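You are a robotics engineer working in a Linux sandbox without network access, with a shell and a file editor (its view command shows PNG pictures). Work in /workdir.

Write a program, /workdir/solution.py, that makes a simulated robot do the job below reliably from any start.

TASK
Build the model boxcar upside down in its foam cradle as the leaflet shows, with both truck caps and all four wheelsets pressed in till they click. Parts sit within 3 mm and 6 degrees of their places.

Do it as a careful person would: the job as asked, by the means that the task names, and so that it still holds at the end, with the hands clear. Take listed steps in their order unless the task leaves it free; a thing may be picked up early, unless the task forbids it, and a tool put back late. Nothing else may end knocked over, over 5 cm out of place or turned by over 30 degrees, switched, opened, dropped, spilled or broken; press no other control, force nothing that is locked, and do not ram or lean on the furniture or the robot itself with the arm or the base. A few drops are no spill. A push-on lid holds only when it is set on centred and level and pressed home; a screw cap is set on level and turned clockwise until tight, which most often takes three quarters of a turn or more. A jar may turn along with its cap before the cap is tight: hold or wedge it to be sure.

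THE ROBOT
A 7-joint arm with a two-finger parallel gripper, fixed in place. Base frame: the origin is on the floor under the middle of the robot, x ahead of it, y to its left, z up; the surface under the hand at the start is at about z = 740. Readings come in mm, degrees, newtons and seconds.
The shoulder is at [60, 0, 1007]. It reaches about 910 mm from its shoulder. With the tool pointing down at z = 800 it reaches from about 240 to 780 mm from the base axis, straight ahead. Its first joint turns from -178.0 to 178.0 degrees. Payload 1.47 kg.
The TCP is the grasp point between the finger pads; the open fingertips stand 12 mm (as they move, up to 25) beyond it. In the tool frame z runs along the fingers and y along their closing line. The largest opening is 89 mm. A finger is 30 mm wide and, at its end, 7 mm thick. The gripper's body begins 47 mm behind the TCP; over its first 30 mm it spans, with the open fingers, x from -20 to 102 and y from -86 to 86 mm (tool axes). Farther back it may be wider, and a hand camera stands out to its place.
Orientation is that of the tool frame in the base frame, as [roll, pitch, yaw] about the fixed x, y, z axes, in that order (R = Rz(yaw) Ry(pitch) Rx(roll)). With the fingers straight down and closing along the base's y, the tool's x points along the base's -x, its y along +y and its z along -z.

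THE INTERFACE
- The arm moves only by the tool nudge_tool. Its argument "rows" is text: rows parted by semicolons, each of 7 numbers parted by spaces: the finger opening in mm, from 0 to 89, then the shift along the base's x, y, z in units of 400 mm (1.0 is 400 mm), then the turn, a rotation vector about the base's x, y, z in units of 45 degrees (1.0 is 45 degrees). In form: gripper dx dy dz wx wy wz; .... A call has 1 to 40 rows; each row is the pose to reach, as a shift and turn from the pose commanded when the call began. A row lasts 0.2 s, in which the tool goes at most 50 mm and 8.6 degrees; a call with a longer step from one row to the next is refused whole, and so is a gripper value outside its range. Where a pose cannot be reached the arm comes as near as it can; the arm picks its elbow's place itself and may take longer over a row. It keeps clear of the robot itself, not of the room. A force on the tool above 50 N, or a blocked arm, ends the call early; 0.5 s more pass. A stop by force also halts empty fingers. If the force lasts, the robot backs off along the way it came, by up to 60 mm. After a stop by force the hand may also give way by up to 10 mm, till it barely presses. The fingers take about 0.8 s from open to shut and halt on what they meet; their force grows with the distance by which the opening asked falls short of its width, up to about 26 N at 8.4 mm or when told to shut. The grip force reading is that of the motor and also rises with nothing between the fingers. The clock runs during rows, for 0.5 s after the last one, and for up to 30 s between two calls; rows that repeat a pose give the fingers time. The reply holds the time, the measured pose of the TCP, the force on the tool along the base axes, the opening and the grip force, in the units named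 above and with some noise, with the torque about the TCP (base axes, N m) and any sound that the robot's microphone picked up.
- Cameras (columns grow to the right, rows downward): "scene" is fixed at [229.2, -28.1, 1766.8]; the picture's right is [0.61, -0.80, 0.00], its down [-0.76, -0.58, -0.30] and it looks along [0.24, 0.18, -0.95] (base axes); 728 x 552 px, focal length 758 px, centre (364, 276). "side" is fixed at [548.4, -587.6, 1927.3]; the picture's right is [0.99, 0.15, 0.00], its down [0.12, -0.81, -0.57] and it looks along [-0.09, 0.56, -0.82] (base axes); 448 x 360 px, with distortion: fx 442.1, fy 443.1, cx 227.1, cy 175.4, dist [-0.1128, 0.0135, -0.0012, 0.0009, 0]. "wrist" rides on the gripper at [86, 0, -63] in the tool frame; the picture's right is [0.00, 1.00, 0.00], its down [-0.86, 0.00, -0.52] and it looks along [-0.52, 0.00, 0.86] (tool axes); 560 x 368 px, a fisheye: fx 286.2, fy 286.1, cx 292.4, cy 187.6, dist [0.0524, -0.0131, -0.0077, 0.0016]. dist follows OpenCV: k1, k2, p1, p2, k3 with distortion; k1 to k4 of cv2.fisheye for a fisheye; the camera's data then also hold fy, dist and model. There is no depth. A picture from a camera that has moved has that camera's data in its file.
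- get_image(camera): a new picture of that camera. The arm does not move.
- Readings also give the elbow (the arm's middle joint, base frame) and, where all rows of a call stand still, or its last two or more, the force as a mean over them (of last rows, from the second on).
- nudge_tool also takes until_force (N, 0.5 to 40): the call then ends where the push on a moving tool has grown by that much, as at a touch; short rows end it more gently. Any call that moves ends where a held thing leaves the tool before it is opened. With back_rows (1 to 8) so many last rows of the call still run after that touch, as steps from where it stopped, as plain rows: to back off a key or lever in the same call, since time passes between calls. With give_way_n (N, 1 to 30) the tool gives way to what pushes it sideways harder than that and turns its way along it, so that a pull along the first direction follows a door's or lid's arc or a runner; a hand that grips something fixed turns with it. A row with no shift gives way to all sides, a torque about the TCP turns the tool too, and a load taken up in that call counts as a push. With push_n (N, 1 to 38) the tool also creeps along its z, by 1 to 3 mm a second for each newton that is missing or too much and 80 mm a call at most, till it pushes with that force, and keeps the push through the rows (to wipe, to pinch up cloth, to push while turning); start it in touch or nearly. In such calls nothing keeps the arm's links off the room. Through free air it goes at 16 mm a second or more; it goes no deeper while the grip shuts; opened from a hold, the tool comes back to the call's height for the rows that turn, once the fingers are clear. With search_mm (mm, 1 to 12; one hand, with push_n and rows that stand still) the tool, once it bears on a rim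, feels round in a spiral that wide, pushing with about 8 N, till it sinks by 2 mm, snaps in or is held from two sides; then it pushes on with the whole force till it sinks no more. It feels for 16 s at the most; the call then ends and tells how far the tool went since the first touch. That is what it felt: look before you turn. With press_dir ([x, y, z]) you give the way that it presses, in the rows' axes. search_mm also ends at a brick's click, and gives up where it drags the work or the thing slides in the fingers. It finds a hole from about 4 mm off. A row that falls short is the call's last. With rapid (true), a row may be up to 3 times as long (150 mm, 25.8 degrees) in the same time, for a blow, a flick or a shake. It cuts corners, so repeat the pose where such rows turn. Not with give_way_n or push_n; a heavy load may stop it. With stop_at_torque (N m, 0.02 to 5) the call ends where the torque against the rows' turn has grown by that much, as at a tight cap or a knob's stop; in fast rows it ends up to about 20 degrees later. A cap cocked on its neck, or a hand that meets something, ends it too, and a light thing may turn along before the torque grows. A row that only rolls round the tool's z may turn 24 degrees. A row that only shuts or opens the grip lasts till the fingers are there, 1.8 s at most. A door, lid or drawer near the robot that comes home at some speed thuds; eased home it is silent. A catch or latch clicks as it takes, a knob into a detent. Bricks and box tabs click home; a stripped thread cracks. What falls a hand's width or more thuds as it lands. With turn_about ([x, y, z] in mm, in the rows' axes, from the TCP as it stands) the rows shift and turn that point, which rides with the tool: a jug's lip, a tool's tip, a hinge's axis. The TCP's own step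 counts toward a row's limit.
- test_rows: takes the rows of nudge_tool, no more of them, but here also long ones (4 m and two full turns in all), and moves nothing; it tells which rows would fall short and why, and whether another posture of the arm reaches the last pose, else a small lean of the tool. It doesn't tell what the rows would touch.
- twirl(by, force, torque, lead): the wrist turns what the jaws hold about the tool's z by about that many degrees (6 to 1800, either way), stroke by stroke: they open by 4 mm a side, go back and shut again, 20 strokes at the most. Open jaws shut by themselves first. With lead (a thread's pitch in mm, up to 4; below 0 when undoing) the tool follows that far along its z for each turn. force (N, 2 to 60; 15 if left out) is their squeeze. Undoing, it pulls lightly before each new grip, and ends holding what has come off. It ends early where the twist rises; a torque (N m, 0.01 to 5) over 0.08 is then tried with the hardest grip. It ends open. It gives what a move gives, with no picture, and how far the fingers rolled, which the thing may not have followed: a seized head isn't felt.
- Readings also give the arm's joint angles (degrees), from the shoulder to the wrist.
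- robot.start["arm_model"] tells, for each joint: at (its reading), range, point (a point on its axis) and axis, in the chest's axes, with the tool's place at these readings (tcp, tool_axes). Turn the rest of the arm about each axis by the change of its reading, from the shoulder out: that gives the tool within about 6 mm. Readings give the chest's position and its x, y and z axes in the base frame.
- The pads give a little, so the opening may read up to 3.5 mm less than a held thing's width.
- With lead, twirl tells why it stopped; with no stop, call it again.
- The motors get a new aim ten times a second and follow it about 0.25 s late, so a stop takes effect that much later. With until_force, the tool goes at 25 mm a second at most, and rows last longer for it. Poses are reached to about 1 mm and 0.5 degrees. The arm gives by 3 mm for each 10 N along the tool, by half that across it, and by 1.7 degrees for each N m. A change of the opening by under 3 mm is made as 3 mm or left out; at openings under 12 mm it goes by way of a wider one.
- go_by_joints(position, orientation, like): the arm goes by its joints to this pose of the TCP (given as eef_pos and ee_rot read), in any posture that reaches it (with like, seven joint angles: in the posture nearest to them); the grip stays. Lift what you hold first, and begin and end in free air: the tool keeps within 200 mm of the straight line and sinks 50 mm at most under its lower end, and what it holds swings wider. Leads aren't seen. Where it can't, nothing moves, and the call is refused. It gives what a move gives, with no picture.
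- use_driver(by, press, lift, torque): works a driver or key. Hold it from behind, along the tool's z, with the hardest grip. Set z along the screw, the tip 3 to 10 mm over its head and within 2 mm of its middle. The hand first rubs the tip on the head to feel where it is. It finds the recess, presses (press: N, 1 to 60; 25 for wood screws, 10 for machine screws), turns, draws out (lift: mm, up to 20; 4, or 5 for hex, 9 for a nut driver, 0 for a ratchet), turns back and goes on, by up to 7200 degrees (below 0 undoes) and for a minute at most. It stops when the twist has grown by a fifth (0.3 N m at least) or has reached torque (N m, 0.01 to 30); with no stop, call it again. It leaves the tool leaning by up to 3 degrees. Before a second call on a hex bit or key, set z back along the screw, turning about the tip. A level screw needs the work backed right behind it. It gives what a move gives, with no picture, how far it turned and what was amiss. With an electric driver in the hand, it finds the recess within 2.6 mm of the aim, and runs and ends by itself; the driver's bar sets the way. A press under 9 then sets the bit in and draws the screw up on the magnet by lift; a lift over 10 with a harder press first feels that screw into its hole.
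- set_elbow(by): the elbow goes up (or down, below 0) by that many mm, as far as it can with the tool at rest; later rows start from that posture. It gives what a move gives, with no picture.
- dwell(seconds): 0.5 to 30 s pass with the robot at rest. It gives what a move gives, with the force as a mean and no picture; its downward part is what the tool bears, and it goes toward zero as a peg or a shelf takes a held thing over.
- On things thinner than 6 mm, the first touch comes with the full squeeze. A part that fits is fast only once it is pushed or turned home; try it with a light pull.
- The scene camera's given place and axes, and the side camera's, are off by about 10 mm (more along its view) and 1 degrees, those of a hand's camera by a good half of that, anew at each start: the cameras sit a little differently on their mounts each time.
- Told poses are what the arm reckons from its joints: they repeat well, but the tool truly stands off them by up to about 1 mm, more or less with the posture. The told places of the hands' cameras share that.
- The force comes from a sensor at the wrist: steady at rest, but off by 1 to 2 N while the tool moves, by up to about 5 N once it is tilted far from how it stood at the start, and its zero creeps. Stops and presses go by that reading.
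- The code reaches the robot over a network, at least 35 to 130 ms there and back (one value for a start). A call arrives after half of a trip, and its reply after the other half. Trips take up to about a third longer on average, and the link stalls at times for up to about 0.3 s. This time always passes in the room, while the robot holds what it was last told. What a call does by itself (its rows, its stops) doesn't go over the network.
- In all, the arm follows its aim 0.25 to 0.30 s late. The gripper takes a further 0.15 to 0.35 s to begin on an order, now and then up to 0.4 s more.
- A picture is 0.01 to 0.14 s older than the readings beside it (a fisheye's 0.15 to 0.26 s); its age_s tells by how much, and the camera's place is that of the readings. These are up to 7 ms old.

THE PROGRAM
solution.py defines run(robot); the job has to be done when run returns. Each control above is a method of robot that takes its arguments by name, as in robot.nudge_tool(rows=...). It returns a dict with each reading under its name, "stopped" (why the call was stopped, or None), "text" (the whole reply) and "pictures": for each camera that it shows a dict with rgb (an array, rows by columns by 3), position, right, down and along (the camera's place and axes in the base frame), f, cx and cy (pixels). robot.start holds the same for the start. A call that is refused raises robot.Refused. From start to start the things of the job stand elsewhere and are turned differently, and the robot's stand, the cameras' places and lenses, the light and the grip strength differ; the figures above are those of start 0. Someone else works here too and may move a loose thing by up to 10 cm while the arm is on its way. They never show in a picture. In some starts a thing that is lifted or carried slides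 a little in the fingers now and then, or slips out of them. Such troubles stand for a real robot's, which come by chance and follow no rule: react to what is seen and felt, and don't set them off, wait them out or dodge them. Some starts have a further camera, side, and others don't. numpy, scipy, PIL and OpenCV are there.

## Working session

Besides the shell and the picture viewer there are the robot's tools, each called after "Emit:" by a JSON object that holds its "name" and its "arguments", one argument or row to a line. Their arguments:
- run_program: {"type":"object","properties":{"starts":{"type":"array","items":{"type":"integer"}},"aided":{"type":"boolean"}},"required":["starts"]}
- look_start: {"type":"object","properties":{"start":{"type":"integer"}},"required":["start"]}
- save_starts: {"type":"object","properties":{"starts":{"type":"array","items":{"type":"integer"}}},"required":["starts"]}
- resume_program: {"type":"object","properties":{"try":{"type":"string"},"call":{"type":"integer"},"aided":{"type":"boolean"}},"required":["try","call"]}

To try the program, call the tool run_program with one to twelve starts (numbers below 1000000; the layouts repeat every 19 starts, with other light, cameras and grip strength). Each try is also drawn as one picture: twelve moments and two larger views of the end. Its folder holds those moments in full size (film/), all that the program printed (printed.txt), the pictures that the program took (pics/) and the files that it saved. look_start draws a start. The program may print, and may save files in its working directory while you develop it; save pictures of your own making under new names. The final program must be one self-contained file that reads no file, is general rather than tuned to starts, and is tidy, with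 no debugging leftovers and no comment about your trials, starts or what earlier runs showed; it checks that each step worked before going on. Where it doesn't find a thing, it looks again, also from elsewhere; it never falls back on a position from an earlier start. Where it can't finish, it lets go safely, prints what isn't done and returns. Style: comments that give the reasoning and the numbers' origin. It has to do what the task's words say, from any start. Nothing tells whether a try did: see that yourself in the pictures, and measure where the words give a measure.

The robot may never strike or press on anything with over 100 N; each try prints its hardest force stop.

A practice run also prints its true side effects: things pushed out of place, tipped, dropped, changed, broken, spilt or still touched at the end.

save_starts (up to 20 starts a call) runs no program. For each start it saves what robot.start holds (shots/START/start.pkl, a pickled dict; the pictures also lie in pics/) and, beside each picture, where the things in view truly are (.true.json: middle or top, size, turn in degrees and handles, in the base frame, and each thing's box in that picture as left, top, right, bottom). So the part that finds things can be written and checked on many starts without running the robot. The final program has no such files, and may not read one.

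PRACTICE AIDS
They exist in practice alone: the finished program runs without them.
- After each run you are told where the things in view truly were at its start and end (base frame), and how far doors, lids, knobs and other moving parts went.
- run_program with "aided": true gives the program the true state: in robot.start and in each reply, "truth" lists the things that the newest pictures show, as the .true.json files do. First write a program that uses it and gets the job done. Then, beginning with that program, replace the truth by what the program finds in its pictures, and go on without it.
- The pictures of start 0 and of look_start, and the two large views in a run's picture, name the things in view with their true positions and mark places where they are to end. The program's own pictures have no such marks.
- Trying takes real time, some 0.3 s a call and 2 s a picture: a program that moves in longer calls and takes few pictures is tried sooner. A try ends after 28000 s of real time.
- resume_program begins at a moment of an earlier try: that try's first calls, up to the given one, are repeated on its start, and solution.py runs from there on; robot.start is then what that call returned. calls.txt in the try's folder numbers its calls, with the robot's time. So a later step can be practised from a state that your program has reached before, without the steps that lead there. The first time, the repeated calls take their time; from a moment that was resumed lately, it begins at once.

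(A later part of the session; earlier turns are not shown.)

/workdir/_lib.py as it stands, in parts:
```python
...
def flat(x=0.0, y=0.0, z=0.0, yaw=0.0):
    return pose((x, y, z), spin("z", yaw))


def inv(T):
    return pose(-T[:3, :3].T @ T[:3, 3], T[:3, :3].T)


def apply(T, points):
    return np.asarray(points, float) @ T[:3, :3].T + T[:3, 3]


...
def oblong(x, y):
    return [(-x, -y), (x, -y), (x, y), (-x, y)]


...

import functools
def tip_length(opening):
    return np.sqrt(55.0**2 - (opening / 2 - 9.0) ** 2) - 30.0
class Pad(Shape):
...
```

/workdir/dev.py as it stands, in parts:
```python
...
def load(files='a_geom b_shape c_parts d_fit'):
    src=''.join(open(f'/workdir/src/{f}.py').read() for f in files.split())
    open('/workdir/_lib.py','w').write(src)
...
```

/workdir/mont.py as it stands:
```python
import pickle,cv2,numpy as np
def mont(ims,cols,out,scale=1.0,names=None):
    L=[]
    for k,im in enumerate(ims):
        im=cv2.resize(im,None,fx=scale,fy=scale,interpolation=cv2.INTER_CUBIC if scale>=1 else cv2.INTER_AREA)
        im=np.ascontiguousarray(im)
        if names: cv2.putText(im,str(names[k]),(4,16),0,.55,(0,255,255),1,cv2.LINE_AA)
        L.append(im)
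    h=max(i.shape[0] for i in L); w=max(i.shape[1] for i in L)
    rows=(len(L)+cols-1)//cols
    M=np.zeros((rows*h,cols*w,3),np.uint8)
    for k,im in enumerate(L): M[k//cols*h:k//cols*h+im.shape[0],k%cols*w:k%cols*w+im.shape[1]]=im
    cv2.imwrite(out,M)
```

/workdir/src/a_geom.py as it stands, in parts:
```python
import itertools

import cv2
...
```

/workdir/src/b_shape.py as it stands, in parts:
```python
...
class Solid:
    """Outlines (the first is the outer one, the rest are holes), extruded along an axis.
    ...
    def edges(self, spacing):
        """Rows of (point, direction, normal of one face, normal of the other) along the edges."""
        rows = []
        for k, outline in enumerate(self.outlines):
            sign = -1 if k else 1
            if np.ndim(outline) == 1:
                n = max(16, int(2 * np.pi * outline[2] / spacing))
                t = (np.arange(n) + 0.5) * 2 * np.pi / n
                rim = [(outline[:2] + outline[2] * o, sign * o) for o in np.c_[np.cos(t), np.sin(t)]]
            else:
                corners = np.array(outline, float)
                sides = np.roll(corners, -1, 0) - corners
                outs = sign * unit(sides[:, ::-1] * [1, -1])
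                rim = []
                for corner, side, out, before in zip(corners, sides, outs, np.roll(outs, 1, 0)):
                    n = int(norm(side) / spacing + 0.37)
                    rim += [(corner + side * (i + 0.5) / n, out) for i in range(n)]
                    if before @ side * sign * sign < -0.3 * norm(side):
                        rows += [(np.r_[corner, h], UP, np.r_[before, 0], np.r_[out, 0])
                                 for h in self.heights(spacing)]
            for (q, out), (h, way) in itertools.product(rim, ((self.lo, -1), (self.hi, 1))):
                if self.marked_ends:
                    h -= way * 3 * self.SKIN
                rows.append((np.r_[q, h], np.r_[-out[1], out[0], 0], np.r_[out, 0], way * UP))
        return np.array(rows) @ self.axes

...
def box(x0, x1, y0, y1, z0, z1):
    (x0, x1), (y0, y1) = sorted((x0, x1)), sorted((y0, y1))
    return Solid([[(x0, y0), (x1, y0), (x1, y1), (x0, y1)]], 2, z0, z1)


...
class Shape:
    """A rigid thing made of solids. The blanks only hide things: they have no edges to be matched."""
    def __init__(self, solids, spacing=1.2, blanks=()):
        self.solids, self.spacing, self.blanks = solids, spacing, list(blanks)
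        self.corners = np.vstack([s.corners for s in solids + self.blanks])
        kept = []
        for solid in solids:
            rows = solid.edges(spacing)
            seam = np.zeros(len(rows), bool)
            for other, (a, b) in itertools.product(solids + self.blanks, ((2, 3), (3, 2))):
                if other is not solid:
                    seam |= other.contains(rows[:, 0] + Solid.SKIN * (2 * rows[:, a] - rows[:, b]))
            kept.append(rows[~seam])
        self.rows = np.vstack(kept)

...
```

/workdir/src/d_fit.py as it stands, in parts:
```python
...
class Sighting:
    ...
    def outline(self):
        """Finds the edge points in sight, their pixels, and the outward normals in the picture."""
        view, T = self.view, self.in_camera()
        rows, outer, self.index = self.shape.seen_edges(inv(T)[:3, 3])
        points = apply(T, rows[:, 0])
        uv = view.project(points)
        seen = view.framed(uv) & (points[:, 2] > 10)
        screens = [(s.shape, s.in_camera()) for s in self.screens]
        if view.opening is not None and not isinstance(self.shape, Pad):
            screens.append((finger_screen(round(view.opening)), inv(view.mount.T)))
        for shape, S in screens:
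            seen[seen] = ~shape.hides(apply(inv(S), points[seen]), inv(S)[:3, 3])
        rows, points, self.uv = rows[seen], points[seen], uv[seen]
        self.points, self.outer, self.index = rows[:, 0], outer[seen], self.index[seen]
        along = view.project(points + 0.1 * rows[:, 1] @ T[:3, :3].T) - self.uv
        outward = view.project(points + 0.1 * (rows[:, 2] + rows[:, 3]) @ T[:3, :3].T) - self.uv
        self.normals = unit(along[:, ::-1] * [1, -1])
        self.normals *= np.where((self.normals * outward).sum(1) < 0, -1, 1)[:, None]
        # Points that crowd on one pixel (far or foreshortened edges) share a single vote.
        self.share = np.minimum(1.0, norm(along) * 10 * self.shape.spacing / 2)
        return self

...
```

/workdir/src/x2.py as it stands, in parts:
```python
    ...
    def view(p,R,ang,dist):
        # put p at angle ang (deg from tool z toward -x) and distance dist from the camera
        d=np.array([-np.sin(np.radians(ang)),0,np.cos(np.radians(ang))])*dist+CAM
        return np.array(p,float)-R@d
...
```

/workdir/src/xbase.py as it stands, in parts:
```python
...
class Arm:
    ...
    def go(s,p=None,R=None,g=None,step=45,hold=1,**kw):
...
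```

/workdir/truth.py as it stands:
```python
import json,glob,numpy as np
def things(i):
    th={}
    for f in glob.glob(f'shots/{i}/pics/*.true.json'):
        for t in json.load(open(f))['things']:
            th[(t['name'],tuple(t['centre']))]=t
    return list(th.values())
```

View /workdir/start0/pics/000_scene.png

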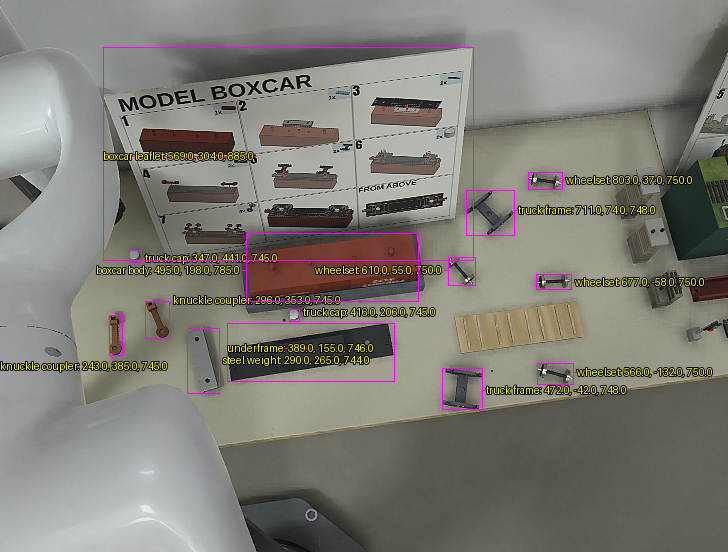

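View /workdir/start0/pics/000_wrist.png

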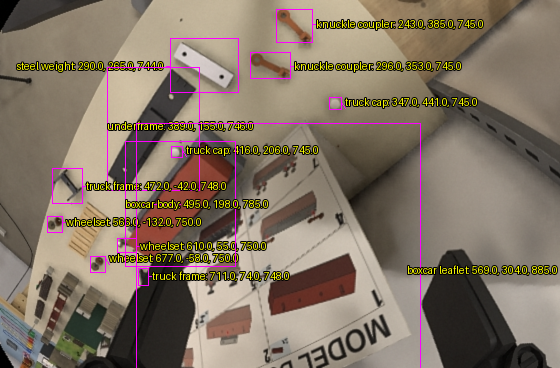

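```bash
cd /workdir; cat m4.py | head -70; echo ------; cat m5.py; echo -----; cat src/x3.py; ls v; python -c "
from truth import things
for t in things(0): print(t)"
```

```text
from dev import *
from truth import things
def wire(im,v,B,b,col):
    c=np.array(list(itertools.product(b[0:2],b[2:4],b[4:6])),float)
    for i in range(8):
        for j in range(i):
            if (c[i]!=c[j]).sum()==1:
                P=apply(B,np.linspace(c[i],c[j],30)); Pc=apply(inv(v.camera()),P); uv=v.pixels(P)[Pc[:,2]>100]
                cv2.polylines(im,[(uv*16).astype('int32')],False,col,1,cv2.LINE_AA,4)
ims=[]
for i,c in ((2,'scene'),(5,'scene'),(9,'scene'),(0,'side'),(12,'side'),(1,'scene')):
    s=pickle.load(open(f'shots/{i}/start.pkl','rb')); p=s['pictures'][c]
    b=[t for t in things(i) if t['name']=='boxcar body'][0]; B=flat(*b['centre'][:2],0,b['yaw'])
    v=View(p,told_pose(p),Guess(np.eye(4),[1]*6)); im=p['rgb'][:,:,::-1].copy()
    wire(im,v,B,(-395,520,-214,207,739.9,740),(0,255,0))
    wire(im,v,B,(-455,-420,-214,-180,0,1500),(0,0,255)); wire(im,v,B,(-455,-420,172,207,0,1500),(0,0,255))
    wire(im,v,B,(-900,-420,-214,207,1096.9,1097),(255,0,0))
    ims.append(cv2.resize(im,(660,500)))
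mont(ims,3,'v/a.png')
------
from dev import *
M0,M,GB=pickle.load(open('cal0.pkl','rb'))
L=pickle.load(open('runs/005_start0/log.pkl','rb')); D={d['name']:d for d in L}
mount=Guess(M,[.01]*6)
B=flat(494.7,198.2,0,-45.05)
def wire(im,v,B,b,col):
    c=np.array(list(itertools.product(b[0:2],b[2:4],b[4:6])),float)
    for i in range(8):
        for j in range(i):
            if (c[i]!=c[j]).sum()==1:
                P=apply(B,np.linspace(c[i],c[j],90)); Pc=apply(inv(v.camera()),P); uv=v.pixels(P)[unit(Pc)[:,2]>.4]
                cv2.polylines(im,[(uv*16).astype('int32')],False,col,1,cv2.LINE_AA,4)
ims=[]
for k in range(4):
    d=D['shelf%d'%k]; v=View(d,told_pose(d)@inv(M0),mount,89); im=d['rgb'][:,:,::-1].copy()
    wire(im,v,B,(-420.1,-420,-185,-150,0,1500),(0,0,255)); wire(im,v,B,(-420.1,-420,150,185,0,1500),(0,0,255))
    wire(im,v,B,(-420.1,-420,-185,185,1060,1097),(255,0,0)); ims.append(im)
def body(L=114,W=28,px=80,pr=3.5,ph=19,qx=30,qr=2.5,qh=6,cl=122,cw=36,ch=-36):
    return Shape([box(-L,L,-W,W,ch,0)]+[Solid([(s*px,0,pr)],2,0,ph) for s in(-1,1)]+[Solid([(s*qx,0,qr)],2,0,qh) for s in(-1,1)],spacing=1.,blanks=[box(-cl,cl,-cw,cw,-66,ch+.01)])
sh=body()
for k,xs in ((0,(-80,-30)),(1,(-30,30,80)),(2,(-80,)),(3,(-30,30))):
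    d=D['post%d'%k]; v=View(d,told_pose(d)@inv(M0),mount,89); g=Guess(GB,[1,1,1,.1,.1,.1]); s=Sighting(v,sh,g); fit([s],[g])
    im=draw([s],6,crop=False)
    for x in xs:
        c=(v.pixels(apply(g.T,[x,0,10 if abs(x)>50 else 3]))*6).astype(int); ims.append(im[max(0,c[1]-180):c[1]+180,c[0]-140:c[0]+140])
a=np.hstack(ims[:3]); b=np.hstack([cv2.resize(i,(210,270)) for i in ims[4:12]])
f=[np.clip(255*(D['fing%d'%g]['rgb'][200:,110:440,::-1]/255.)**.5,0,255).astype('uint8') for g in (89,45,15)]
c=np.hstack([cv2.resize(i,(560,285),interpolation=cv2.INTER_CUBIC) for i in f])
cv2.imwrite('v/a.png',np.vstack([a,b,c]))
-----
def run(robot):
    a=Arm(robot)
    u=np.array([1,-1,0])/2**.5; v=np.array([1,1,0])/2**.5; c=np.array([495,198,0.]); Z=np.array([0,0,1.])
    def B(x,y,z): return c+x*u+y*v+z*Z
    rng=np.random.default_rng(0)
    try:
        a.go(B(-100,-60,950),down(135),hold=3)
        for q in (B(500,100,800),B(0,-60,900)):
            r=robot.test_rows(rows=a.rows([(q,a.R,89),(q,down(200),89)])); print({k:x for k,x in r.items() if k!='pictures'})
        for last in (0,1.2,2,4,8):
            E=[]
            for k in range(5):
                q=B(rng.uniform(-100,100),rng.uniform(-80,-20),rng.uniform(870,900)); R=down(135+rng.uniform(-15,15))
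                p1=q+Z*last; n=int(np.ceil(np.linalg.norm(p1-a.p)/45))+3
                w=Rot.from_matrix(R@a.R.T).as_rotvec()
                P=[(a.p+(p1-a.p)*k/n,Rot.from_rotvec(w*k/n).as_matrix()@a.R,89) for k in range(1,n+1)]+[(q,R,89)]
                a.last=robot.nudge_tool(rows=a.rows(P)); a.p,a.R=q,R
                m,Rm=a.meas(); p1=a.pic('st')['position']
                r=robot.dwell(seconds=0.5); p2=a.pic('st')['position']
                print('last',last,np.round(m-q,2),np.round(Rot.from_matrix(Rm@R.T).as_rotvec(degrees=True),2),'later',np.round(np.array(r['eef_pos'])-q,2),np.round(p2-p1,2))
        print(robot.set_elbow(by=100)['text'])
        # posts and pins from low
        for k,(x,y,z,phi,t) in enumerate([(-60,20,865,225-10,-25),(30,20,865,215,-25),(-90,0,842,135,-10),(0,0,842,135,0),(90,0,842,135,0)]):
            a.go(B(x,y,z+30),down(phi,t)); a.go(B(x,y,z),down(phi,t),hold=3); a.pic('post%d'%k)
        a.go(B(-100,-60,950),down(135))
        # shelf and wall
        for k,(x,y,z,phi,t) in enumerate([(-200,-150,1000,0,-45),(-230,-30,950,-45,-40),(-280,-100,900,-45,-30),(-250,-60,1100,-45,-40)]):
            a.go(B(x,y,z),down(phi,t),hold=3); a.pic('shelf%d'%k)
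        a.go(B(-200,-100,950),down(0))
        a.go(B(-300,-140,830),down(0))
        a.go(B(-300,-140,830),down(45))
        for g in (89,70,55,45,35,25,15,0):
            a.go(B(-300,-140,785),down(45),g=g,hold=6); d=a.pic('fing%d'%g); d['width']=a.last['width']
            a.pic('fs%d'%g,'scene')
            a.go(B(-300,-140,770),hold=1)
            r=a.go(a.p-np.array([0,0,(20 if g>50 else 10)]),step=1,hold=0,until_force=1.5)
            r2=robot.dwell(seconds=0.6); print('TOUCH',g,r['eef_pos'],r['contact_force'],r2['eef_pos'],r2['contact_force'],r2['width'])
            a.last=r2; a.sync(); a.go(B(-300,-140,785))
        a.go(B(-300,-140,900),g=89)
    finally:
        a.save()
a.png
b.png
m0.png
m1.png
m2.png
{'name': 'steel weight', 'centre': [290.0, 265.0, 744.0], 'size': [86.0, 22.0, 9.0], 'yaw': 55.0, 'tilt': 0, 'foot_top_z': [740.0, 749.0], 'box': [187, 328, 219, 393]}
{'name': 'underframe', 'centre': [389.0, 155.0, 746.0], 'size': [226.0, 46.0, 13.0], 'yaw': -44.0, 'tilt': 0, 'foot_top_z': [740.0, 753.0], 'box': [227, 323, 394, 381]}
{'name': 'knuckle coupler', 'centre': [296.0, 353.0, 745.0], 'size': [54.0, 17.0, 11.0], 'yaw': 63.0, 'tilt': 0, 'foot_top_z': [740.0, 751.0], 'box': [145, 301, 169, 338]}
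{'name': 'truck frame', 'centre': [711.0, 74.0, 748.0], 'size': [50.0, 48.0, 16.0], 'yaw': -12.0, 'tilt': 0, 'foot_top_z': [740.0, 756.0], 'box': [466, 190, 514, 235]}
{'name': 'knuckle coupler', 'centre': [243.0, 385.0, 745.0], 'size': [54.0, 17.0, 11.0], 'yaw': 44.0, 'tilt': 0, 'foot_top_z': [740.0, 751.0], 'box': [109, 315, 122, 355]}
{'name': 'truck frame', 'centre': [472.0, -42.0, 748.0], 'size': [50.0, 48.0, 16.0], 'yaw': -61.0, 'tilt': 0, 'foot_top_z': [740.0, 756.0], 'box': [442, 368, 482, 409]}
{'name': 'truck cap', 'centre': [416.0, 206.0, 745.0], 'size': [14.0, 14.0, 11.0], 'yaw': 50.0, 'tilt': 0, 'foot_top_z': [740.0, 751.0], 'box': [289, 309, 299, 321]}
{'name': 'wheelset', 'centre': [803.0, 37.0, 750.0], 'size': [21.0, 50.0, 21.0], 'yaw': 28.0, 'tilt': 0, 'foot_top_z': [740.0, 761.0], 'box': [528, 172, 562, 189]}
{'name': 'wheelset', 'centre': [610.0, 55.0, 750.0], 'size': [21.0, 50.0, 21.0], 'yaw': -15.0, 'tilt': 0, 'foot_top_z': [740.0, 761.0], 'box': [448, 257, 475, 285]}
{'name': 'truck cap', 'centre': [347.0, 441.0, 745.0], 'size': [14.0, 14.0, 11.0], 'yaw': -160.0, 'tilt': 0, 'foot_top_z': [740.0, 751.0], 'box': [129, 250, 141, 262]}
{'name': 'wheelset', 'centre': [677.0, -58.0, 750.0], 'size': [21.0, 50.0, 21.0], 'yaw': 41.0, 'tilt': 0, 'foot_top_z': [740.0, 761.0], 'box': [536, 274, 571, 289]}
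{'name': 'wheelset', 'centre': [566.0, -132.0, 750.0], 'size': [21.0, 50.0, 21.0], 'yaw': -158.0, 'tilt': 0, 'foot_top_z': [740.0, 761.0], 'box': [537, 363, 573, 384]}
{'name': 'boxcar leaflet', 'centre': [569.0, 304.0, 885.0], 'size': [420.0, 136.0, 290.0], 'yaw': -44.0, 'tilt': 0, 'foot_top_z': [740.0, 1030.0], 'box': [103, 47, 473, 260]}
{'name': 'boxcar body', 'centre': [495.0, 198.0, 785.0], 'size': [228.0, 56.0, 75.0], 'yaw': -45.0, 'tilt': 0, 'foot_top_z': [748.0, 823.0], 'box': [246, 233, 418, 301]}
```

```bash
cd /workdir; cat m1.py; echo -----; cat m2.py; echo -----; cat m3.py
```

```text
from dev import *
st=pickle.load(open('shots/0/start.pkl','rb'))
M0=mount_of(st); print(M0)
L=pickle.load(open('runs/004_start0/log.pkl','rb'))+pickle.load(open('runs/003_start0/log.pkl','rb'))
mount=Guess(M0,[5,5,5,.6,.6,.6])
def body(L=114,W=28,px=80,pr=3,ph=17,qx=32,qr=2.3,qh=6,cl=122,cw=36,ch=-36):
    return Shape([box(-L,L,-W,W,ch,0)]+[Solid([(s*px,0,pr)],2,0,ph) for s in(-1,1)]+[Solid([(s*qx,0,qr)],2,0,qh) for s in(-1,1)],spacing=1.5,blanks=[box(-cl,cl,-cw,cw,-66,ch+.01)])
P=dict(L=114,W=28,px=80,pr=3,ph=17,qx=32,qr=2.3,qh=6)
g=Guess(flat(495,198,806,-45),[3,3,3,.01,.01,1])
V=[View(d,told_pose(d)@inv(M0),mount,89) for d in L if d['name'].startswith(('cal','body','leaf','survey-'))]
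sh=body(**P)
S=[Sighting(v,sh,g) for v in V]
import time;t=time.time()
fit(S,[g,mount],(16,12,8,6,4,3,2)); print(time.time()-t)
print(untwist(inv(M0)@mount.T),mount.T[:3,3],g.T[:3,3],yaw_of(g.T),[round(s.agreement(),2) for s in S])
for v in V: v.slack.spread=np.array([.4,.4,.4,.05,.05,.05])
P=shapefit(body,P,list(P),S,[g,mount]+[v.slack for v in V])
print(untwist(inv(M0)@mount.T),mount.T[:3,3],g.T[:3,3],yaw_of(g.T),[round(s.agreement(),2) for s in S])
for v in V: print(untwist(v.slack.T))
pickle.dump((M0,mount.T,g.T),open('cal0.pkl','wb'))
mont([draw([S[k]],2,crop=False) for k in (1,16,19,24)],2,'v/a.png',.8)
-----
from dev import *
M0,M,GB=pickle.load(open('cal0.pkl','rb'))
L4=pickle.load(open('runs/004_start0/log.pkl','rb'));L3=pickle.load(open('runs/003_start0/log.pkl','rb'))
mount=Guess(M,[.01]*6)
def views(L,pre,sl=.3):
    V=[View(d,told_pose(d)@inv(M0),mount,89) for d in L if d['name'].startswith(pre)]
    for v in V: v.slack.spread=np.array([sl,sl,sl,.03,.03,.03])
    return V
def weight(L,W,H,hx,hr): return Shape([Solid([oblong(L,W),(hx,0,hr),(-hx,0,hr)],2,0,H)])
def truck(bx,bh,hr,y0,y1,x0,L,z1,H,zs,s0,s1,ch):
    half=[(x0,0),(L,z1),(L,H),(s1+ch,H),(s1,H-ch*1.5),(s1,zs),(s0,zs),(s0,H-ch*1.5),(s0-ch,H)]
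    prof=half+[(-a,b) for a,b in half[::-1]]
    return Shape([Solid([oblong(bx,y0),(0,0,hr)],2,0,bh)]+[Solid([prof],1,s*y0,s*y1) for s in(-1,1)],spacing=.8)
def wheel(ar,y0,y1,y2,y3,fr,tr,pr,dr):
    return Shape([Solid([(0,0,ar)],1,-y0,y0,True)]+[Solid([(0,0,r)],1,s*a,s*b) for s in(-1,1) for r,a,b in((fr,y0,y1),(tr,y1,y2),(pr,y2,y3))],spacing=.8)
def cap(r,H): return Shape([Solid([(0,0,r)],2,0,H)],spacing=.8)
def coupler(R,hr,t,sw,x1,x2,x3,hw,H,y2):
    return Shape([Solid([(0,0,R),(0,0,hr)],2,0,t),box(7,x1,-sw,sw,0,t),box(x1,x2,-hw,hw,0,H),box(x2,x3,y2,hw,0,H)],spacing=.8)
def frame(L,W,t,hx,hr,bx,by,H,g0,g1,gx,gh):
    return Shape([Solid([oblong(L,W),(hx,0,hr),(-hx,0,hr)],2,0,t),box(-bx,bx,-by,by,t,H)]+[box(a*gx,a*L,b*g0,b*g1,t,gh) for a in(-1,1) for b in(-1,1)])
jobs={
'weight':(weight,dict(L=43,W=11,H=9,hx=31,hr=2.6),flat(290,265,740,55),views(L3,('weight','uf0','uf-90','coupler'))+views(L4,('cal13','cal12'))),
'truck':(truck,dict(bx=7,bh=4,hr=4,y0=20,y1=24,x0=9,L=25,z1=6,H=16,zs=10,s0=16.2,s1=19.8,ch=1.),flat(472,-42,740,-61),views(L3,'truck')+views(L4,'truck')),
'wheel':(wheel,dict(ar=2.3,y0=15,y1=16,y2=20,y3=25,fr=10.5,tr=9,pr=1.5,dr=7),flat(566,-132,750.5,-158),views(L3,'wheel')+views(L4,'wheel')),
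'cap':(cap,dict(r=7,H=11),flat(347,441,740,0),views(L3,'cap')),
'coupler':(coupler,dict(R=8.5,hr=4,t=4,sw=4,x1=33,x2=38,x3=45,hw=7.5,H=11,y2=2),flat(296,353,740,63)@flat(-18.5),views(L3,'coupler')+views(L4,'cal13')),
'frame':(frame,dict(L=113,W=22,t=3,hx=80,hr=4,bx=47,by=15,H=13,g0=5,g1=7,gx=103,gh=6),flat(389,155,740,-44),views(L3,('uf','weight','body-'))+views(L4,('cal2','cal6','cal12','cal13','cal8'))),
}
ims=[]
for k in sys.argv[1:]:
    mk,P,T,V=jobs[k]
    g=Guess(T,[2,2,.3,.01,.01,2]); sh=mk(**P); S=[Sighting(v,sh,g) for v in V]
    fit(S,[g],(6,4,3)); fit(S,[g]+[v.slack for v in V],(3,2))
    P=shapefit(mk,P,list(P),S,[g]+[v.slack for v in V],(5,4,3,3,2,2,1.5,1.5),sp=2)
    print(k,g.T[:3,3],yaw_of(g.T),np.array([s.agreement() for s in S]))
    pick={'truck':(4,7,9),'wheel':(4,7,9),'frame':(0,1,3),'weight':(0,1),'coupler':(0,1),'cap':(0,)}[k]
    for i in pick:
        im=draw([S[i]],4); f=min(1,600/im.shape[1],450/im.shape[0]); ims.append(cv2.resize(im,None,fx=f,fy=f,interpolation=cv2.INTER_AREA))
mont(ims,3,'v/a.png')
-----
from dev import *
M0,M,GB=pickle.load(open('cal0.pkl','rb'))
L4=pickle.load(open('runs/004_start0/log.pkl','rb'));L3=pickle.load(open('runs/003_start0/log.pkl','rb'))
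mount=Guess(M,[.01]*6)
def ortho(v,z,u0=-560,u1=620,v0=-260,v1=260,s=1.4):
    U,Vv=np.meshgrid(np.arange(u0,u1,1/s),np.arange(v1,v0,-1/s))
    P=apply(flat(494.7,198.2,0,-45.05),np.dstack([U,Vv,U*0+z]))
    uv=v.pixels(P).astype('float32')
    im=cv2.remap(v.rgb,uv[...,0],uv[...,1],cv2.INTER_LINEAR)[:,:,::-1].astype('uint8').copy()
    for x in range(-500,620,100):
        cv2.line(im,(int((x-u0)*s),0),(int((x-u0)*s),2000),(0,255,0),1); cv2.putText(im,str(x),(int((x-u0)*s),12),0,.45,(0,255,255))
    for y in range(-200,260,100):
        cv2.line(im,(0,int((v1-y)*s)),(2000,int((v1-y)*s)),(0,255,0),1); cv2.putText(im,str(y),(0,int((v1-y)*s)),0,.45,(0,255,255))
    return im
if __name__=='__main__':
    V={d['name']:View(d,told_pose(d)@inv(M0),mount,89) for d in L3+L4}
    a=ortho(V['cal9'],740); b=ortho(V['survey350'],740); c=ortho(V['survey-250'],740)
    a[:,1050:]=b[:,1050:]
    d=ortho(V['cal13'],740); d[:,380:]=c[:,380:]; d[:,900:]=ortho(V['survey200'],740)[:,900:]
    cv2.imwrite('v/a.png',np.vstack([a,d]))
```

```bash
cd /workdir; cat > map.py <<'E'
from dev import *
from truth import things
ims=[]
col={'steel weight':(160,160,160),'underframe':(60,60,60),'knuckle coupler':(0,120,255),'truck frame':(200,80,0),'truck cap':(255,0,255),'wheelset':(0,160,0),'boxcar body':(0,0,200),'boxcar leaflet':(0,200,200)}
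for i in range(19):
    T=things(i); b=[t for t in T if t['name']=='boxcar body'][0]; B=flat(*b['centre'][:2],0,b['yaw'])
    im=np.full((235,450,3),255,np.uint8)
    def px(P): return (np.c_[P[:,0]*.5+210,-P[:,1]*.5+115]*16).astype('int32')
    cv2.polylines(im,[px(np.array([[-395,-214],[520,-214],[520,207],[-395,207]]))],True,(0,0,0),1,cv2.LINE_AA,4)
    for t in T:
        P=apply(inv(B)@flat(*t['centre'][:2],0,t['yaw']),[(x,y,0) for x,y in oblong(t['size'][0]/2,t['size'][1]/2)])
        cv2.fillPoly(im,[px(P)],col.get(t['name'],(0,0,0)),cv2.LINE_AA,4)
    s=apply(inv(B),[[60,0,0]]); cv2.circle(im,tuple(px(s)[0].tolist()),int(711*.5*16),(255,180,180),1,cv2.LINE_AA,4)
    st=pickle.load(open(f'shots/{i}/start.pkl','rb')); print(i,len(T),b['yaw'],b['centre'],s[0,:2],apply(inv(B),st['eef_pos']),st['ee_rot'],list(st['pictures']),set(t['foot_top_z'][0] for t in T))
    ims.append(im)
mont(ims,4,'v/a.png',1,[f'{i}' for i in range(19)])
E
python map.py
```

```text
0 14 -45.0 [495.0, 198.0, 785.0] [-167.58 -447.6 ] [-252.37   17.32 1077.6 ] [180.0, 0.0, 180.0] ['scene', 'wrist', 'side'] {740.0, 748.0}
1 14 -45.0 [389.0, 375.0, 785.0] [  32.53 -497.8 ] [  -6.01  -38.96 1111.8 ] [-179.9, 0.0, -179.8] ['scene', 'wrist', 'side'] {740.0, 748.0}
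2 15 -45.0 [460.0, 233.0, 785.0] [-118.09 -447.6 ] [-185.12  -36.2  1040.2 ] [-180.0, 0.0, -180.0] ['scene', 'wrist', 'side'] {736.0, 737.0, 740.0, 1097.0, 748.0}
3 14 -45.0 [530.0, 304.0, 785.0] [-117.38 -547.3 ] [ 164.33 -292.74 1065.1 ] [-179.7, 0.1, 180.0] ['scene', 'wrist', 'side'] {740.0, 748.0}
4 15 -45.0 [530.0, 233.0, 785.0] [-167.58 -497.1 ] [  50.77 -157.54 1012.6 ] [179.9, -0.1, -180.0] ['scene', 'wrist', 'side'] {740.0, 748.0}
5 15 -90.0 [540.0, 90.0, 785.0] [  90. -480.] [  79.4 -148.6 1051.6] [180.0, 0.0, 179.9] ['scene', 'wrist', 'side'] {740.0, 748.0, 734.0}
6 16 -45.0 [424.0, 269.0, 785.0] [ -67.18 -447.6 ] [-291.61  -50.91 1070.8 ] [-180.0, 0.0, 180.0] ['scene', 'wrist', 'side'] {1097.0, 739.0, 740.0, 748.0}
7 15 -45.0 [530.0, 163.0, 785.0] [-217.08 -447.6 ] [  -9.48 -100.27 1050.  ] [-180.0, 0.0, 180.0] ['scene', 'wrist', 'side'] {740.0, 748.0}
8 15 -45.0 [460.0, 233.0, 785.0] [-118.09 -447.6 ] [-222.88 -129.68 1115.8 ] [-180.0, 0.0, -180.0] ['scene', 'wrist', 'side'] {736.0, 1097.0, 740.0, 748.0}
9 15 -45.0 [460.0, 304.0, 785.0] [ -67.88 -497.8 ] [-223.66  -72.62 1031.8 ] [180.0, 0.0, 180.0] ['scene', 'wrist', 'side'] {1097.0, 739.0, 740.0, 748.0}
10 14 -45.0 [601.0, 375.0, 785.0] [-117.38 -647.71] [-166.67 -190.14 1032.  ] [180.0, 0.0, -180.0] ['scene', 'wrist', 'side'] {740.0, 748.0}
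11 14 -45.0 [601.0, 233.0, 785.0] [-217.79 -547.3 ] [ -91.78 -236.32 1048.7 ] [179.9, 0.0, -180.0] ['scene', 'wrist', 'side'] {737.0, 740.0, 748.0}
12 15 -90.0 [440.0, -210.0, 785.0] [-210. -380.] [-142.1  -53.8 1087.5] [-180.0, 0.1, 179.9] ['scene', 'wrist', 'side'] {1097.0, 740.0, 748.0}
13 16 -45.0 [389.0, 375.0, 785.0] [  32.53 -497.8 ] [  72.05  -33.45 1015.2 ] [180.0, 0.0, -180.0] ['scene', 'wrist', 'side'] {740.0, 748.0}Traceback (most recent call last):
  File "/workdir/map.py", line 6, in <module>
    T=things(i); b=[t for t in T if t['name']=='boxcar body'][0]; B=flat(*b['centre'][:2],0,b['yaw'])
                   ~~~~~~~~~~~~~~~~~~~~~~~~~~~~~~~~~~~~~~~~~~^^^
IndexError: list index out of range
```

```bash
cd /workdir; sed -i "s/    T=things(i); b=\[t for t in T if t\['name'\]=='boxcar body'\]\[0\];/    T=things(i)\n    if not [t for t in T if t['name']=='boxcar body']: print(i,'nobody'); ims.append(ims[-1]*0); continue\n    b=[t for t in T if t['name']=='boxcar body'][0];/" map.py; python map.py | tail -6; python - <<'E'
from dev import *
ims=[]
for i in range(19):
    st=pickle.load(open(f'shots/{i}/start.pkl','rb'))
    ims.append(cv2.resize(st['pictures']['scene']['rgb'][:,:,::-1],(364,276),interpolation=cv2.INTER_AREA))
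mont(ims,5,'v/b.png',1,[f'{i}' for i in range(19)])
E
```

```text
13 16 -45.0 [389.0, 375.0, 785.0] [  32.53 -497.8 ] [  72.05  -33.45 1015.2 ] [180.0, 0.0, -180.0] ['scene', 'wrist', 'side'] {740.0, 748.0}
14 nobody
15 16 -90.0 [540.0, 90.0, 785.0] [  90. -480.] [ 141.2  -69.7 1044.9] [-179.9, 0.1, 179.9] ['scene', 'wrist', 'side'] {738.0, 740.0, 748.0}
16 14 -45.0 [566.0, 198.0, 785.0] [-217.79 -497.8 ] [-112.08  -50.13 1054.6 ] [-180.0, 0.0, 180.0] ['scene', 'wrist', 'side'] {740.0, 748.0}
17 14 -45.0 [495.0, 198.0, 785.0] [-167.58 -447.6 ] [-236.46  -18.53 1044.8 ] [-180.0, 0.0, -179.9] ['scene', 'wrist', 'side'] {740.0, 748.0}
18 nobody
```

View /workdir/v/a.png

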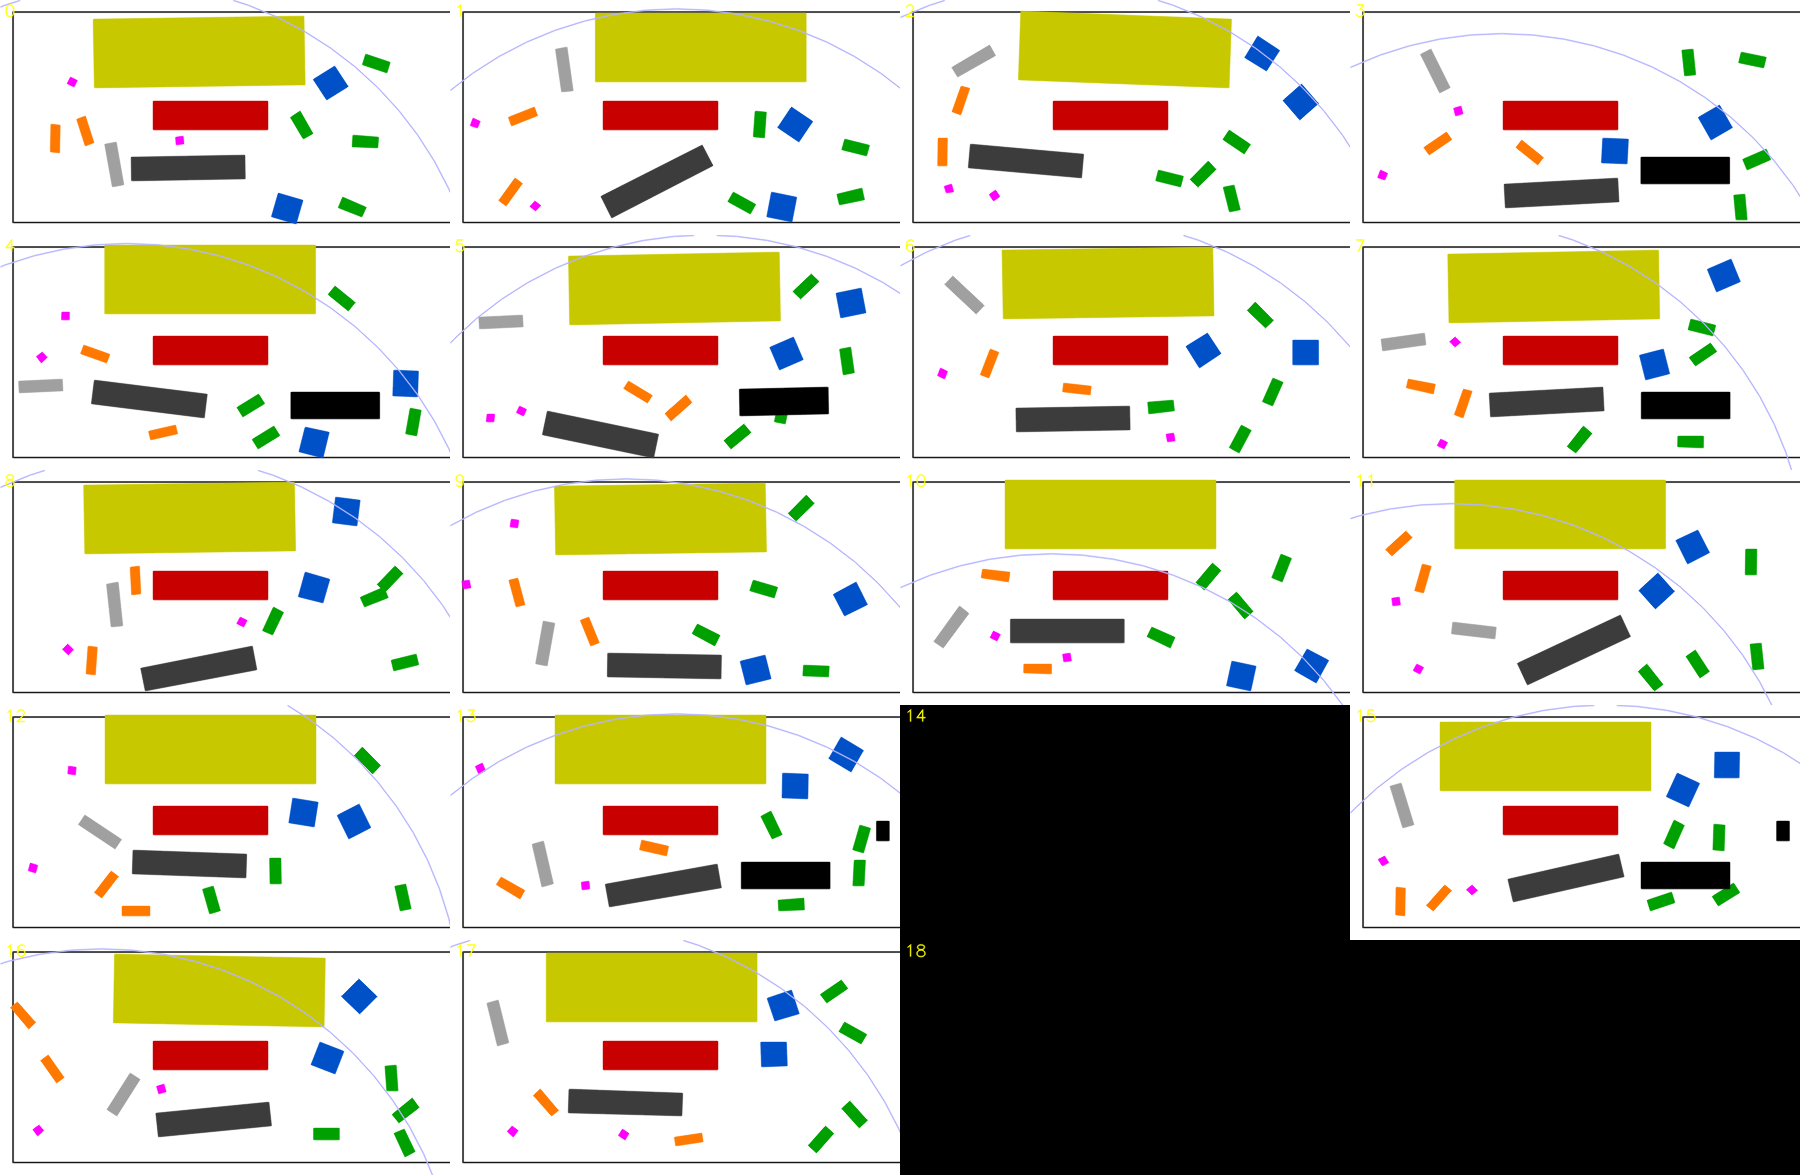

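View /workdir/v/b.png

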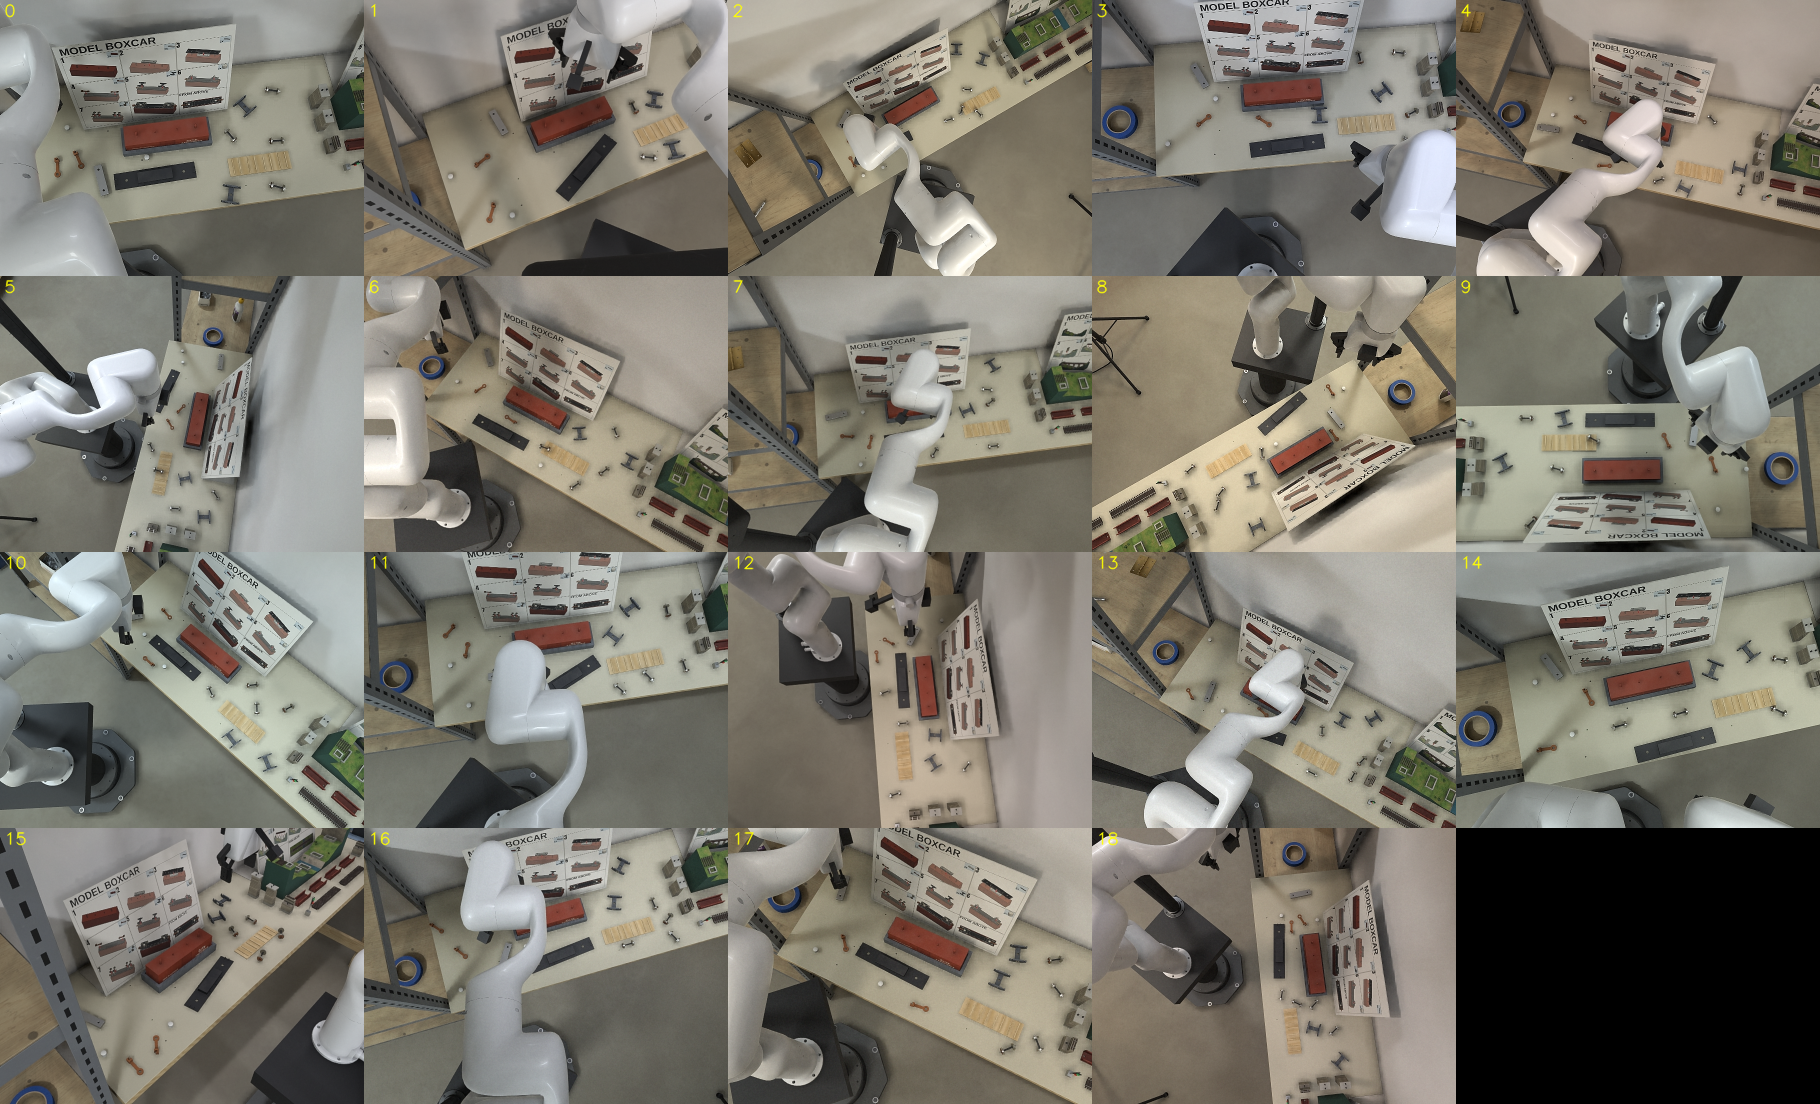

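```bash
cd /workdir; cat > src/c_parts.py <<'E'
# ---------------------------------------------------------------- the kit
# All sizes are in mm and were measured by fitting these shapes to close-up pictures. A part's
# frame has z up as the part is to be fitted, with the origin on its underside (a wheelset: its axle).

POST, PIN = 80.0, 30.0      # the tall posts and the short pins, from the body's middle
POST_HEIGHT = 19.0
BODY_HEIGHT = 64.0          # the body's upper face over the table
PLATE, RING, BOLSTER = 2.5, 3.5, 5.0  # thicknesses of what is stacked on a post
SLOT, AXLE = 18.0, 11.0     # a seated axle, in its truck's frame
SIDES = (-1, 1)


def mirrored(half):
    return half + [(-a, b) for a, b in half[::-1]]


BODY = Shape([box(-114, 114, -28, 28, -36, 0)]
             + [Solid([(s * POST, 0, 3.5)], 2, 0, POST_HEIGHT - 0.4) for s in SIDES]
             + [Solid([(s * PIN, 0, 2.5)], 2, 0, 5) for s in SIDES],
             spacing=1.5, blanks=[box(-122, 122, -36, 36, -BODY_HEIGHT, -35.99)])

SIDE_FRAME = mirrored([(12.2, 0), (25, 5), (24.5, 16), (21.2, 16), (20.1, 14.4), (20.1, 9.7),
                       (16.1, 9.7), (16.1, 14.4), (15, 16)])


class Grip:
    """Where the pads take a part: their middle, the turn of the hand, and the part's width there.

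    The point's z is the lowest that the fingertips may go. With play, the jaws open that much wider.
    """

    def __init__(self, point, turns, width, play=12, fits=False):
        self.point, self.turns, self.width, self.fits = np.array(point, float), turns, width, fits
        self.opening = width + play


class Kind:
    """A kind of part: how many there are, its shape, its period of symmetry about z, its grips."""

    def __init__(self, name, count, shape, period, grips):
        self.name, self.count, self.shape, self.period, self.grips = name, count, shape, period, grips
        self.low, self.high = shape.corners.min(0), shape.corners.max(0)
        self.middle = (self.low + self.high) / 2


WEIGHT = Kind(
    "steel weight", 1,
    Shape([Solid([oblong(43, 11), (PIN, 0, 3), (-PIN, 0, 3)], 2, 0, 9)]), 180,
    [Grip((0, 0, 2), (0, 180), 22, fits=True)])
UNDERFRAME = Kind(
    "underframe", 1,
    Shape([Solid([oblong(113, 23), (POST, 0, 4), (-POST, 0, 4)], 2, 0, PLATE), box(-47, 47, -15, 15, PLATE, 13)]
          + [box(a * 104, a * 113, b * 5, b * 7.5, PLATE, 6) for a in SIDES for b in SIDES], spacing=1.5), 180,
    [Grip((0, 0, 6.5), (0, 180), 30, fits=True)])
COUPLER = Kind(
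    "coupler", 2,
    Shape([Solid([(0, 0, 8.5), (0, 0, 3.9)], 2, 0, RING), box(7, 34, -4, 4, 0, RING),
           box(34, 39, -7, 7, 0, 10.7), box(39, 46, 1.5, 7, 0, 10.7)], spacing=0.8), 360,
    [Grip((0, 0, 0.5), (0, 180), 17, fits=True), Grip((37, 0, 1), (0, 180), 14),
     Grip((-2, 0, 0.5), (-35, 35, 145, 215), 17)])
TRUCK = Kind(
    "truck frame", 2,
    Shape([Solid([oblong(7, 20), (0, 0, 4)], 2, 0, BOLSTER)]
          + [Solid([SIDE_FRAME], 1, s * 20, s * 24) for s in SIDES], spacing=0.8), 180,
    [Grip((0, 0, 7.5), (0, 180), 48, fits=True), Grip((0, 0, 0.8), (90, 270), 14)])
CAP = Kind(
    "truck cap", 2, Shape([Solid([(0, 0, 7)], 2, 0, 10.7)], spacing=0.8), 0,
    [Grip((0, 0, 3), range(0, 360, 15), 14, fits=True)])
WHEELSET = Kind(
    "wheelset", 4,
    Shape([Solid([(0, 0, 2.25)], 1, -14.75, 14.75, marked_ends=True)]
          + [Solid([(0, 0, radius)], 1, s * a, s * b) for s in SIDES
             for radius, a, b in ((10.5, 14.75, 15.75), (9.5, 15.75, 18.7), (1.4, 18.7, 25))], spacing=0.8), 180,
    [Grip((0, 0, 3.3), (0, 180), 37.4, play=10, fits=True)]
    + [Grip((0, s * 8, -9), (90, 270), 21) for s in SIDES])
KINDS = (UNDERFRAME, TRUCK, WEIGHT, COUPLER, WHEELSET, CAP)


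def tip_length(opening):
    """How far the fingertips stand beyond the TCP: they swing on 55 mm links (checked by touch)."""
    return np.sqrt(55.0**2 - (opening / 2 - 9.0) ** 2) - 29.8


# A finger's outline from its tip up: (from, to, thickness behind the pad's face).
FINGER = ((0, 18, 7), (18, 38, 14), (38, 54, 22), (52, 70, 36))


@functools.lru_cache(None)
def finger_screen(opening):
    """What the fingers hide from the hand's camera, a millimetre too large all round."""
    tip, y = tip_length(opening), opening / 2
    return Shape([], blanks=[box(-16.5, 16.5, s * (y - 0.5), s * (y + thick + 1), tip - top, tip - foot + 1)
                             for s in SIDES for foot, top, thick in FINGER])


E
python - <<'E'
import re
s=open('src/a_geom.py').read()
s=s.replace("import itertools\n","import functools\nimport itertools\n")
open('src/a_geom.py','w').write(s)
s=open('src/b_shape.py').read()
s=s.replace("        kept = []\n","        kept = [np.zeros((0, 4, 3))]\n").replace("before @ side * sign * sign <","before @ side <")
open('src/b_shape.py','w').write(s)
s=open('src/d_fit.py').read()
s=s.replace("if view.opening is not None and not isinstance(self.shape, Pad):","if view.opening is not None:")
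open('src/d_fit.py','w').write(s)
E
python - <<'E'
from dev import *
st=pickle.load(open('shots/0/start.pkl','rb'))
print(st['arm_model']); print(st.keys())
E
grep -n "test_rows\|fall short\|every row" runs/005_start0/printed.txt | head; cat runs/005_start0/calls.txt | head -8; ls runs/005_start0/pics | head -5
```

```text
{'at': [53.55, -1.23, 1.75, 100.19, 0.04, 81.05, -124.73], 'range': [[-175.0, 175.0], [-116.0, 118.0], [-175.0, 175.0], [-3.0, 181.0], [-175.0, 175.0], [-95.0, 178.0], [-175.0, 175.0]], 'point': [[60.0, 0.0, 0.0], [60.0, 0.0, 0.0], [56.3, -5.1, 292.9], [86.1, 38.1, 294.1], [285.6, 326.2, 317.3], [285.6, 326.2, 317.3], [328.8, 388.7, 220.2]], 'axis': [[0.0, 0.0, 1.0], [-0.8044, 0.5941, 0.0], [-0.0127, -0.0173, 0.9998], [-0.8222, 0.5692, -0.0007], [0.5624, 0.8121, -0.1558], [-0.8221, 0.5693, 0.0], [-0.0002, -0.0002, -1.0]], 'slides': [False, False, False, False, False, False, False], 'tcp': [328.8, 388.6, 70.4], 'tool_axes': [[-1.0, -0.0005, 0.0002], [-0.0005, 1.0, -0.0002], [-0.0002, -0.0002, -1.0]]}
dict_keys(['stopped', 'text', 'time_s', 'eef_pos', 'ee_rot', 'contact_force', 'wrist_torque', 'width', 'gripper_force', 'joint angles', 'elbow', 'chest position', 'chest axes', 'pictures', 'arm_model'])
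2:{'stopped': None, 'text': 'would fall short: row 1, 2 (row 1: the arm is stretched; short by 166.0 mm and 0.0 degrees; no clear posture reaches the last pose from here)', 'would fall short': 'row 1, 2 (row 1: the arm is stretched; short by 166.0 mm and 0.0 degrees; no clear posture reaches the last pose from here)'}
3:{'stopped': None, 'text': 'every row is in reach', 'every row is in reach': ''}
1 2.4 s nudge_tool
2 2.4 s test_rows
3 2.5 s test_rows
4 4.6 s nudge_tool
5 4.7 s get_image
6 5.7 s dwell
7 5.8 s get_image
8 7.6 s nudge_tool
000_scene.json
000_scene.png
000_side.json
000_side.png
000_wrist.json
```

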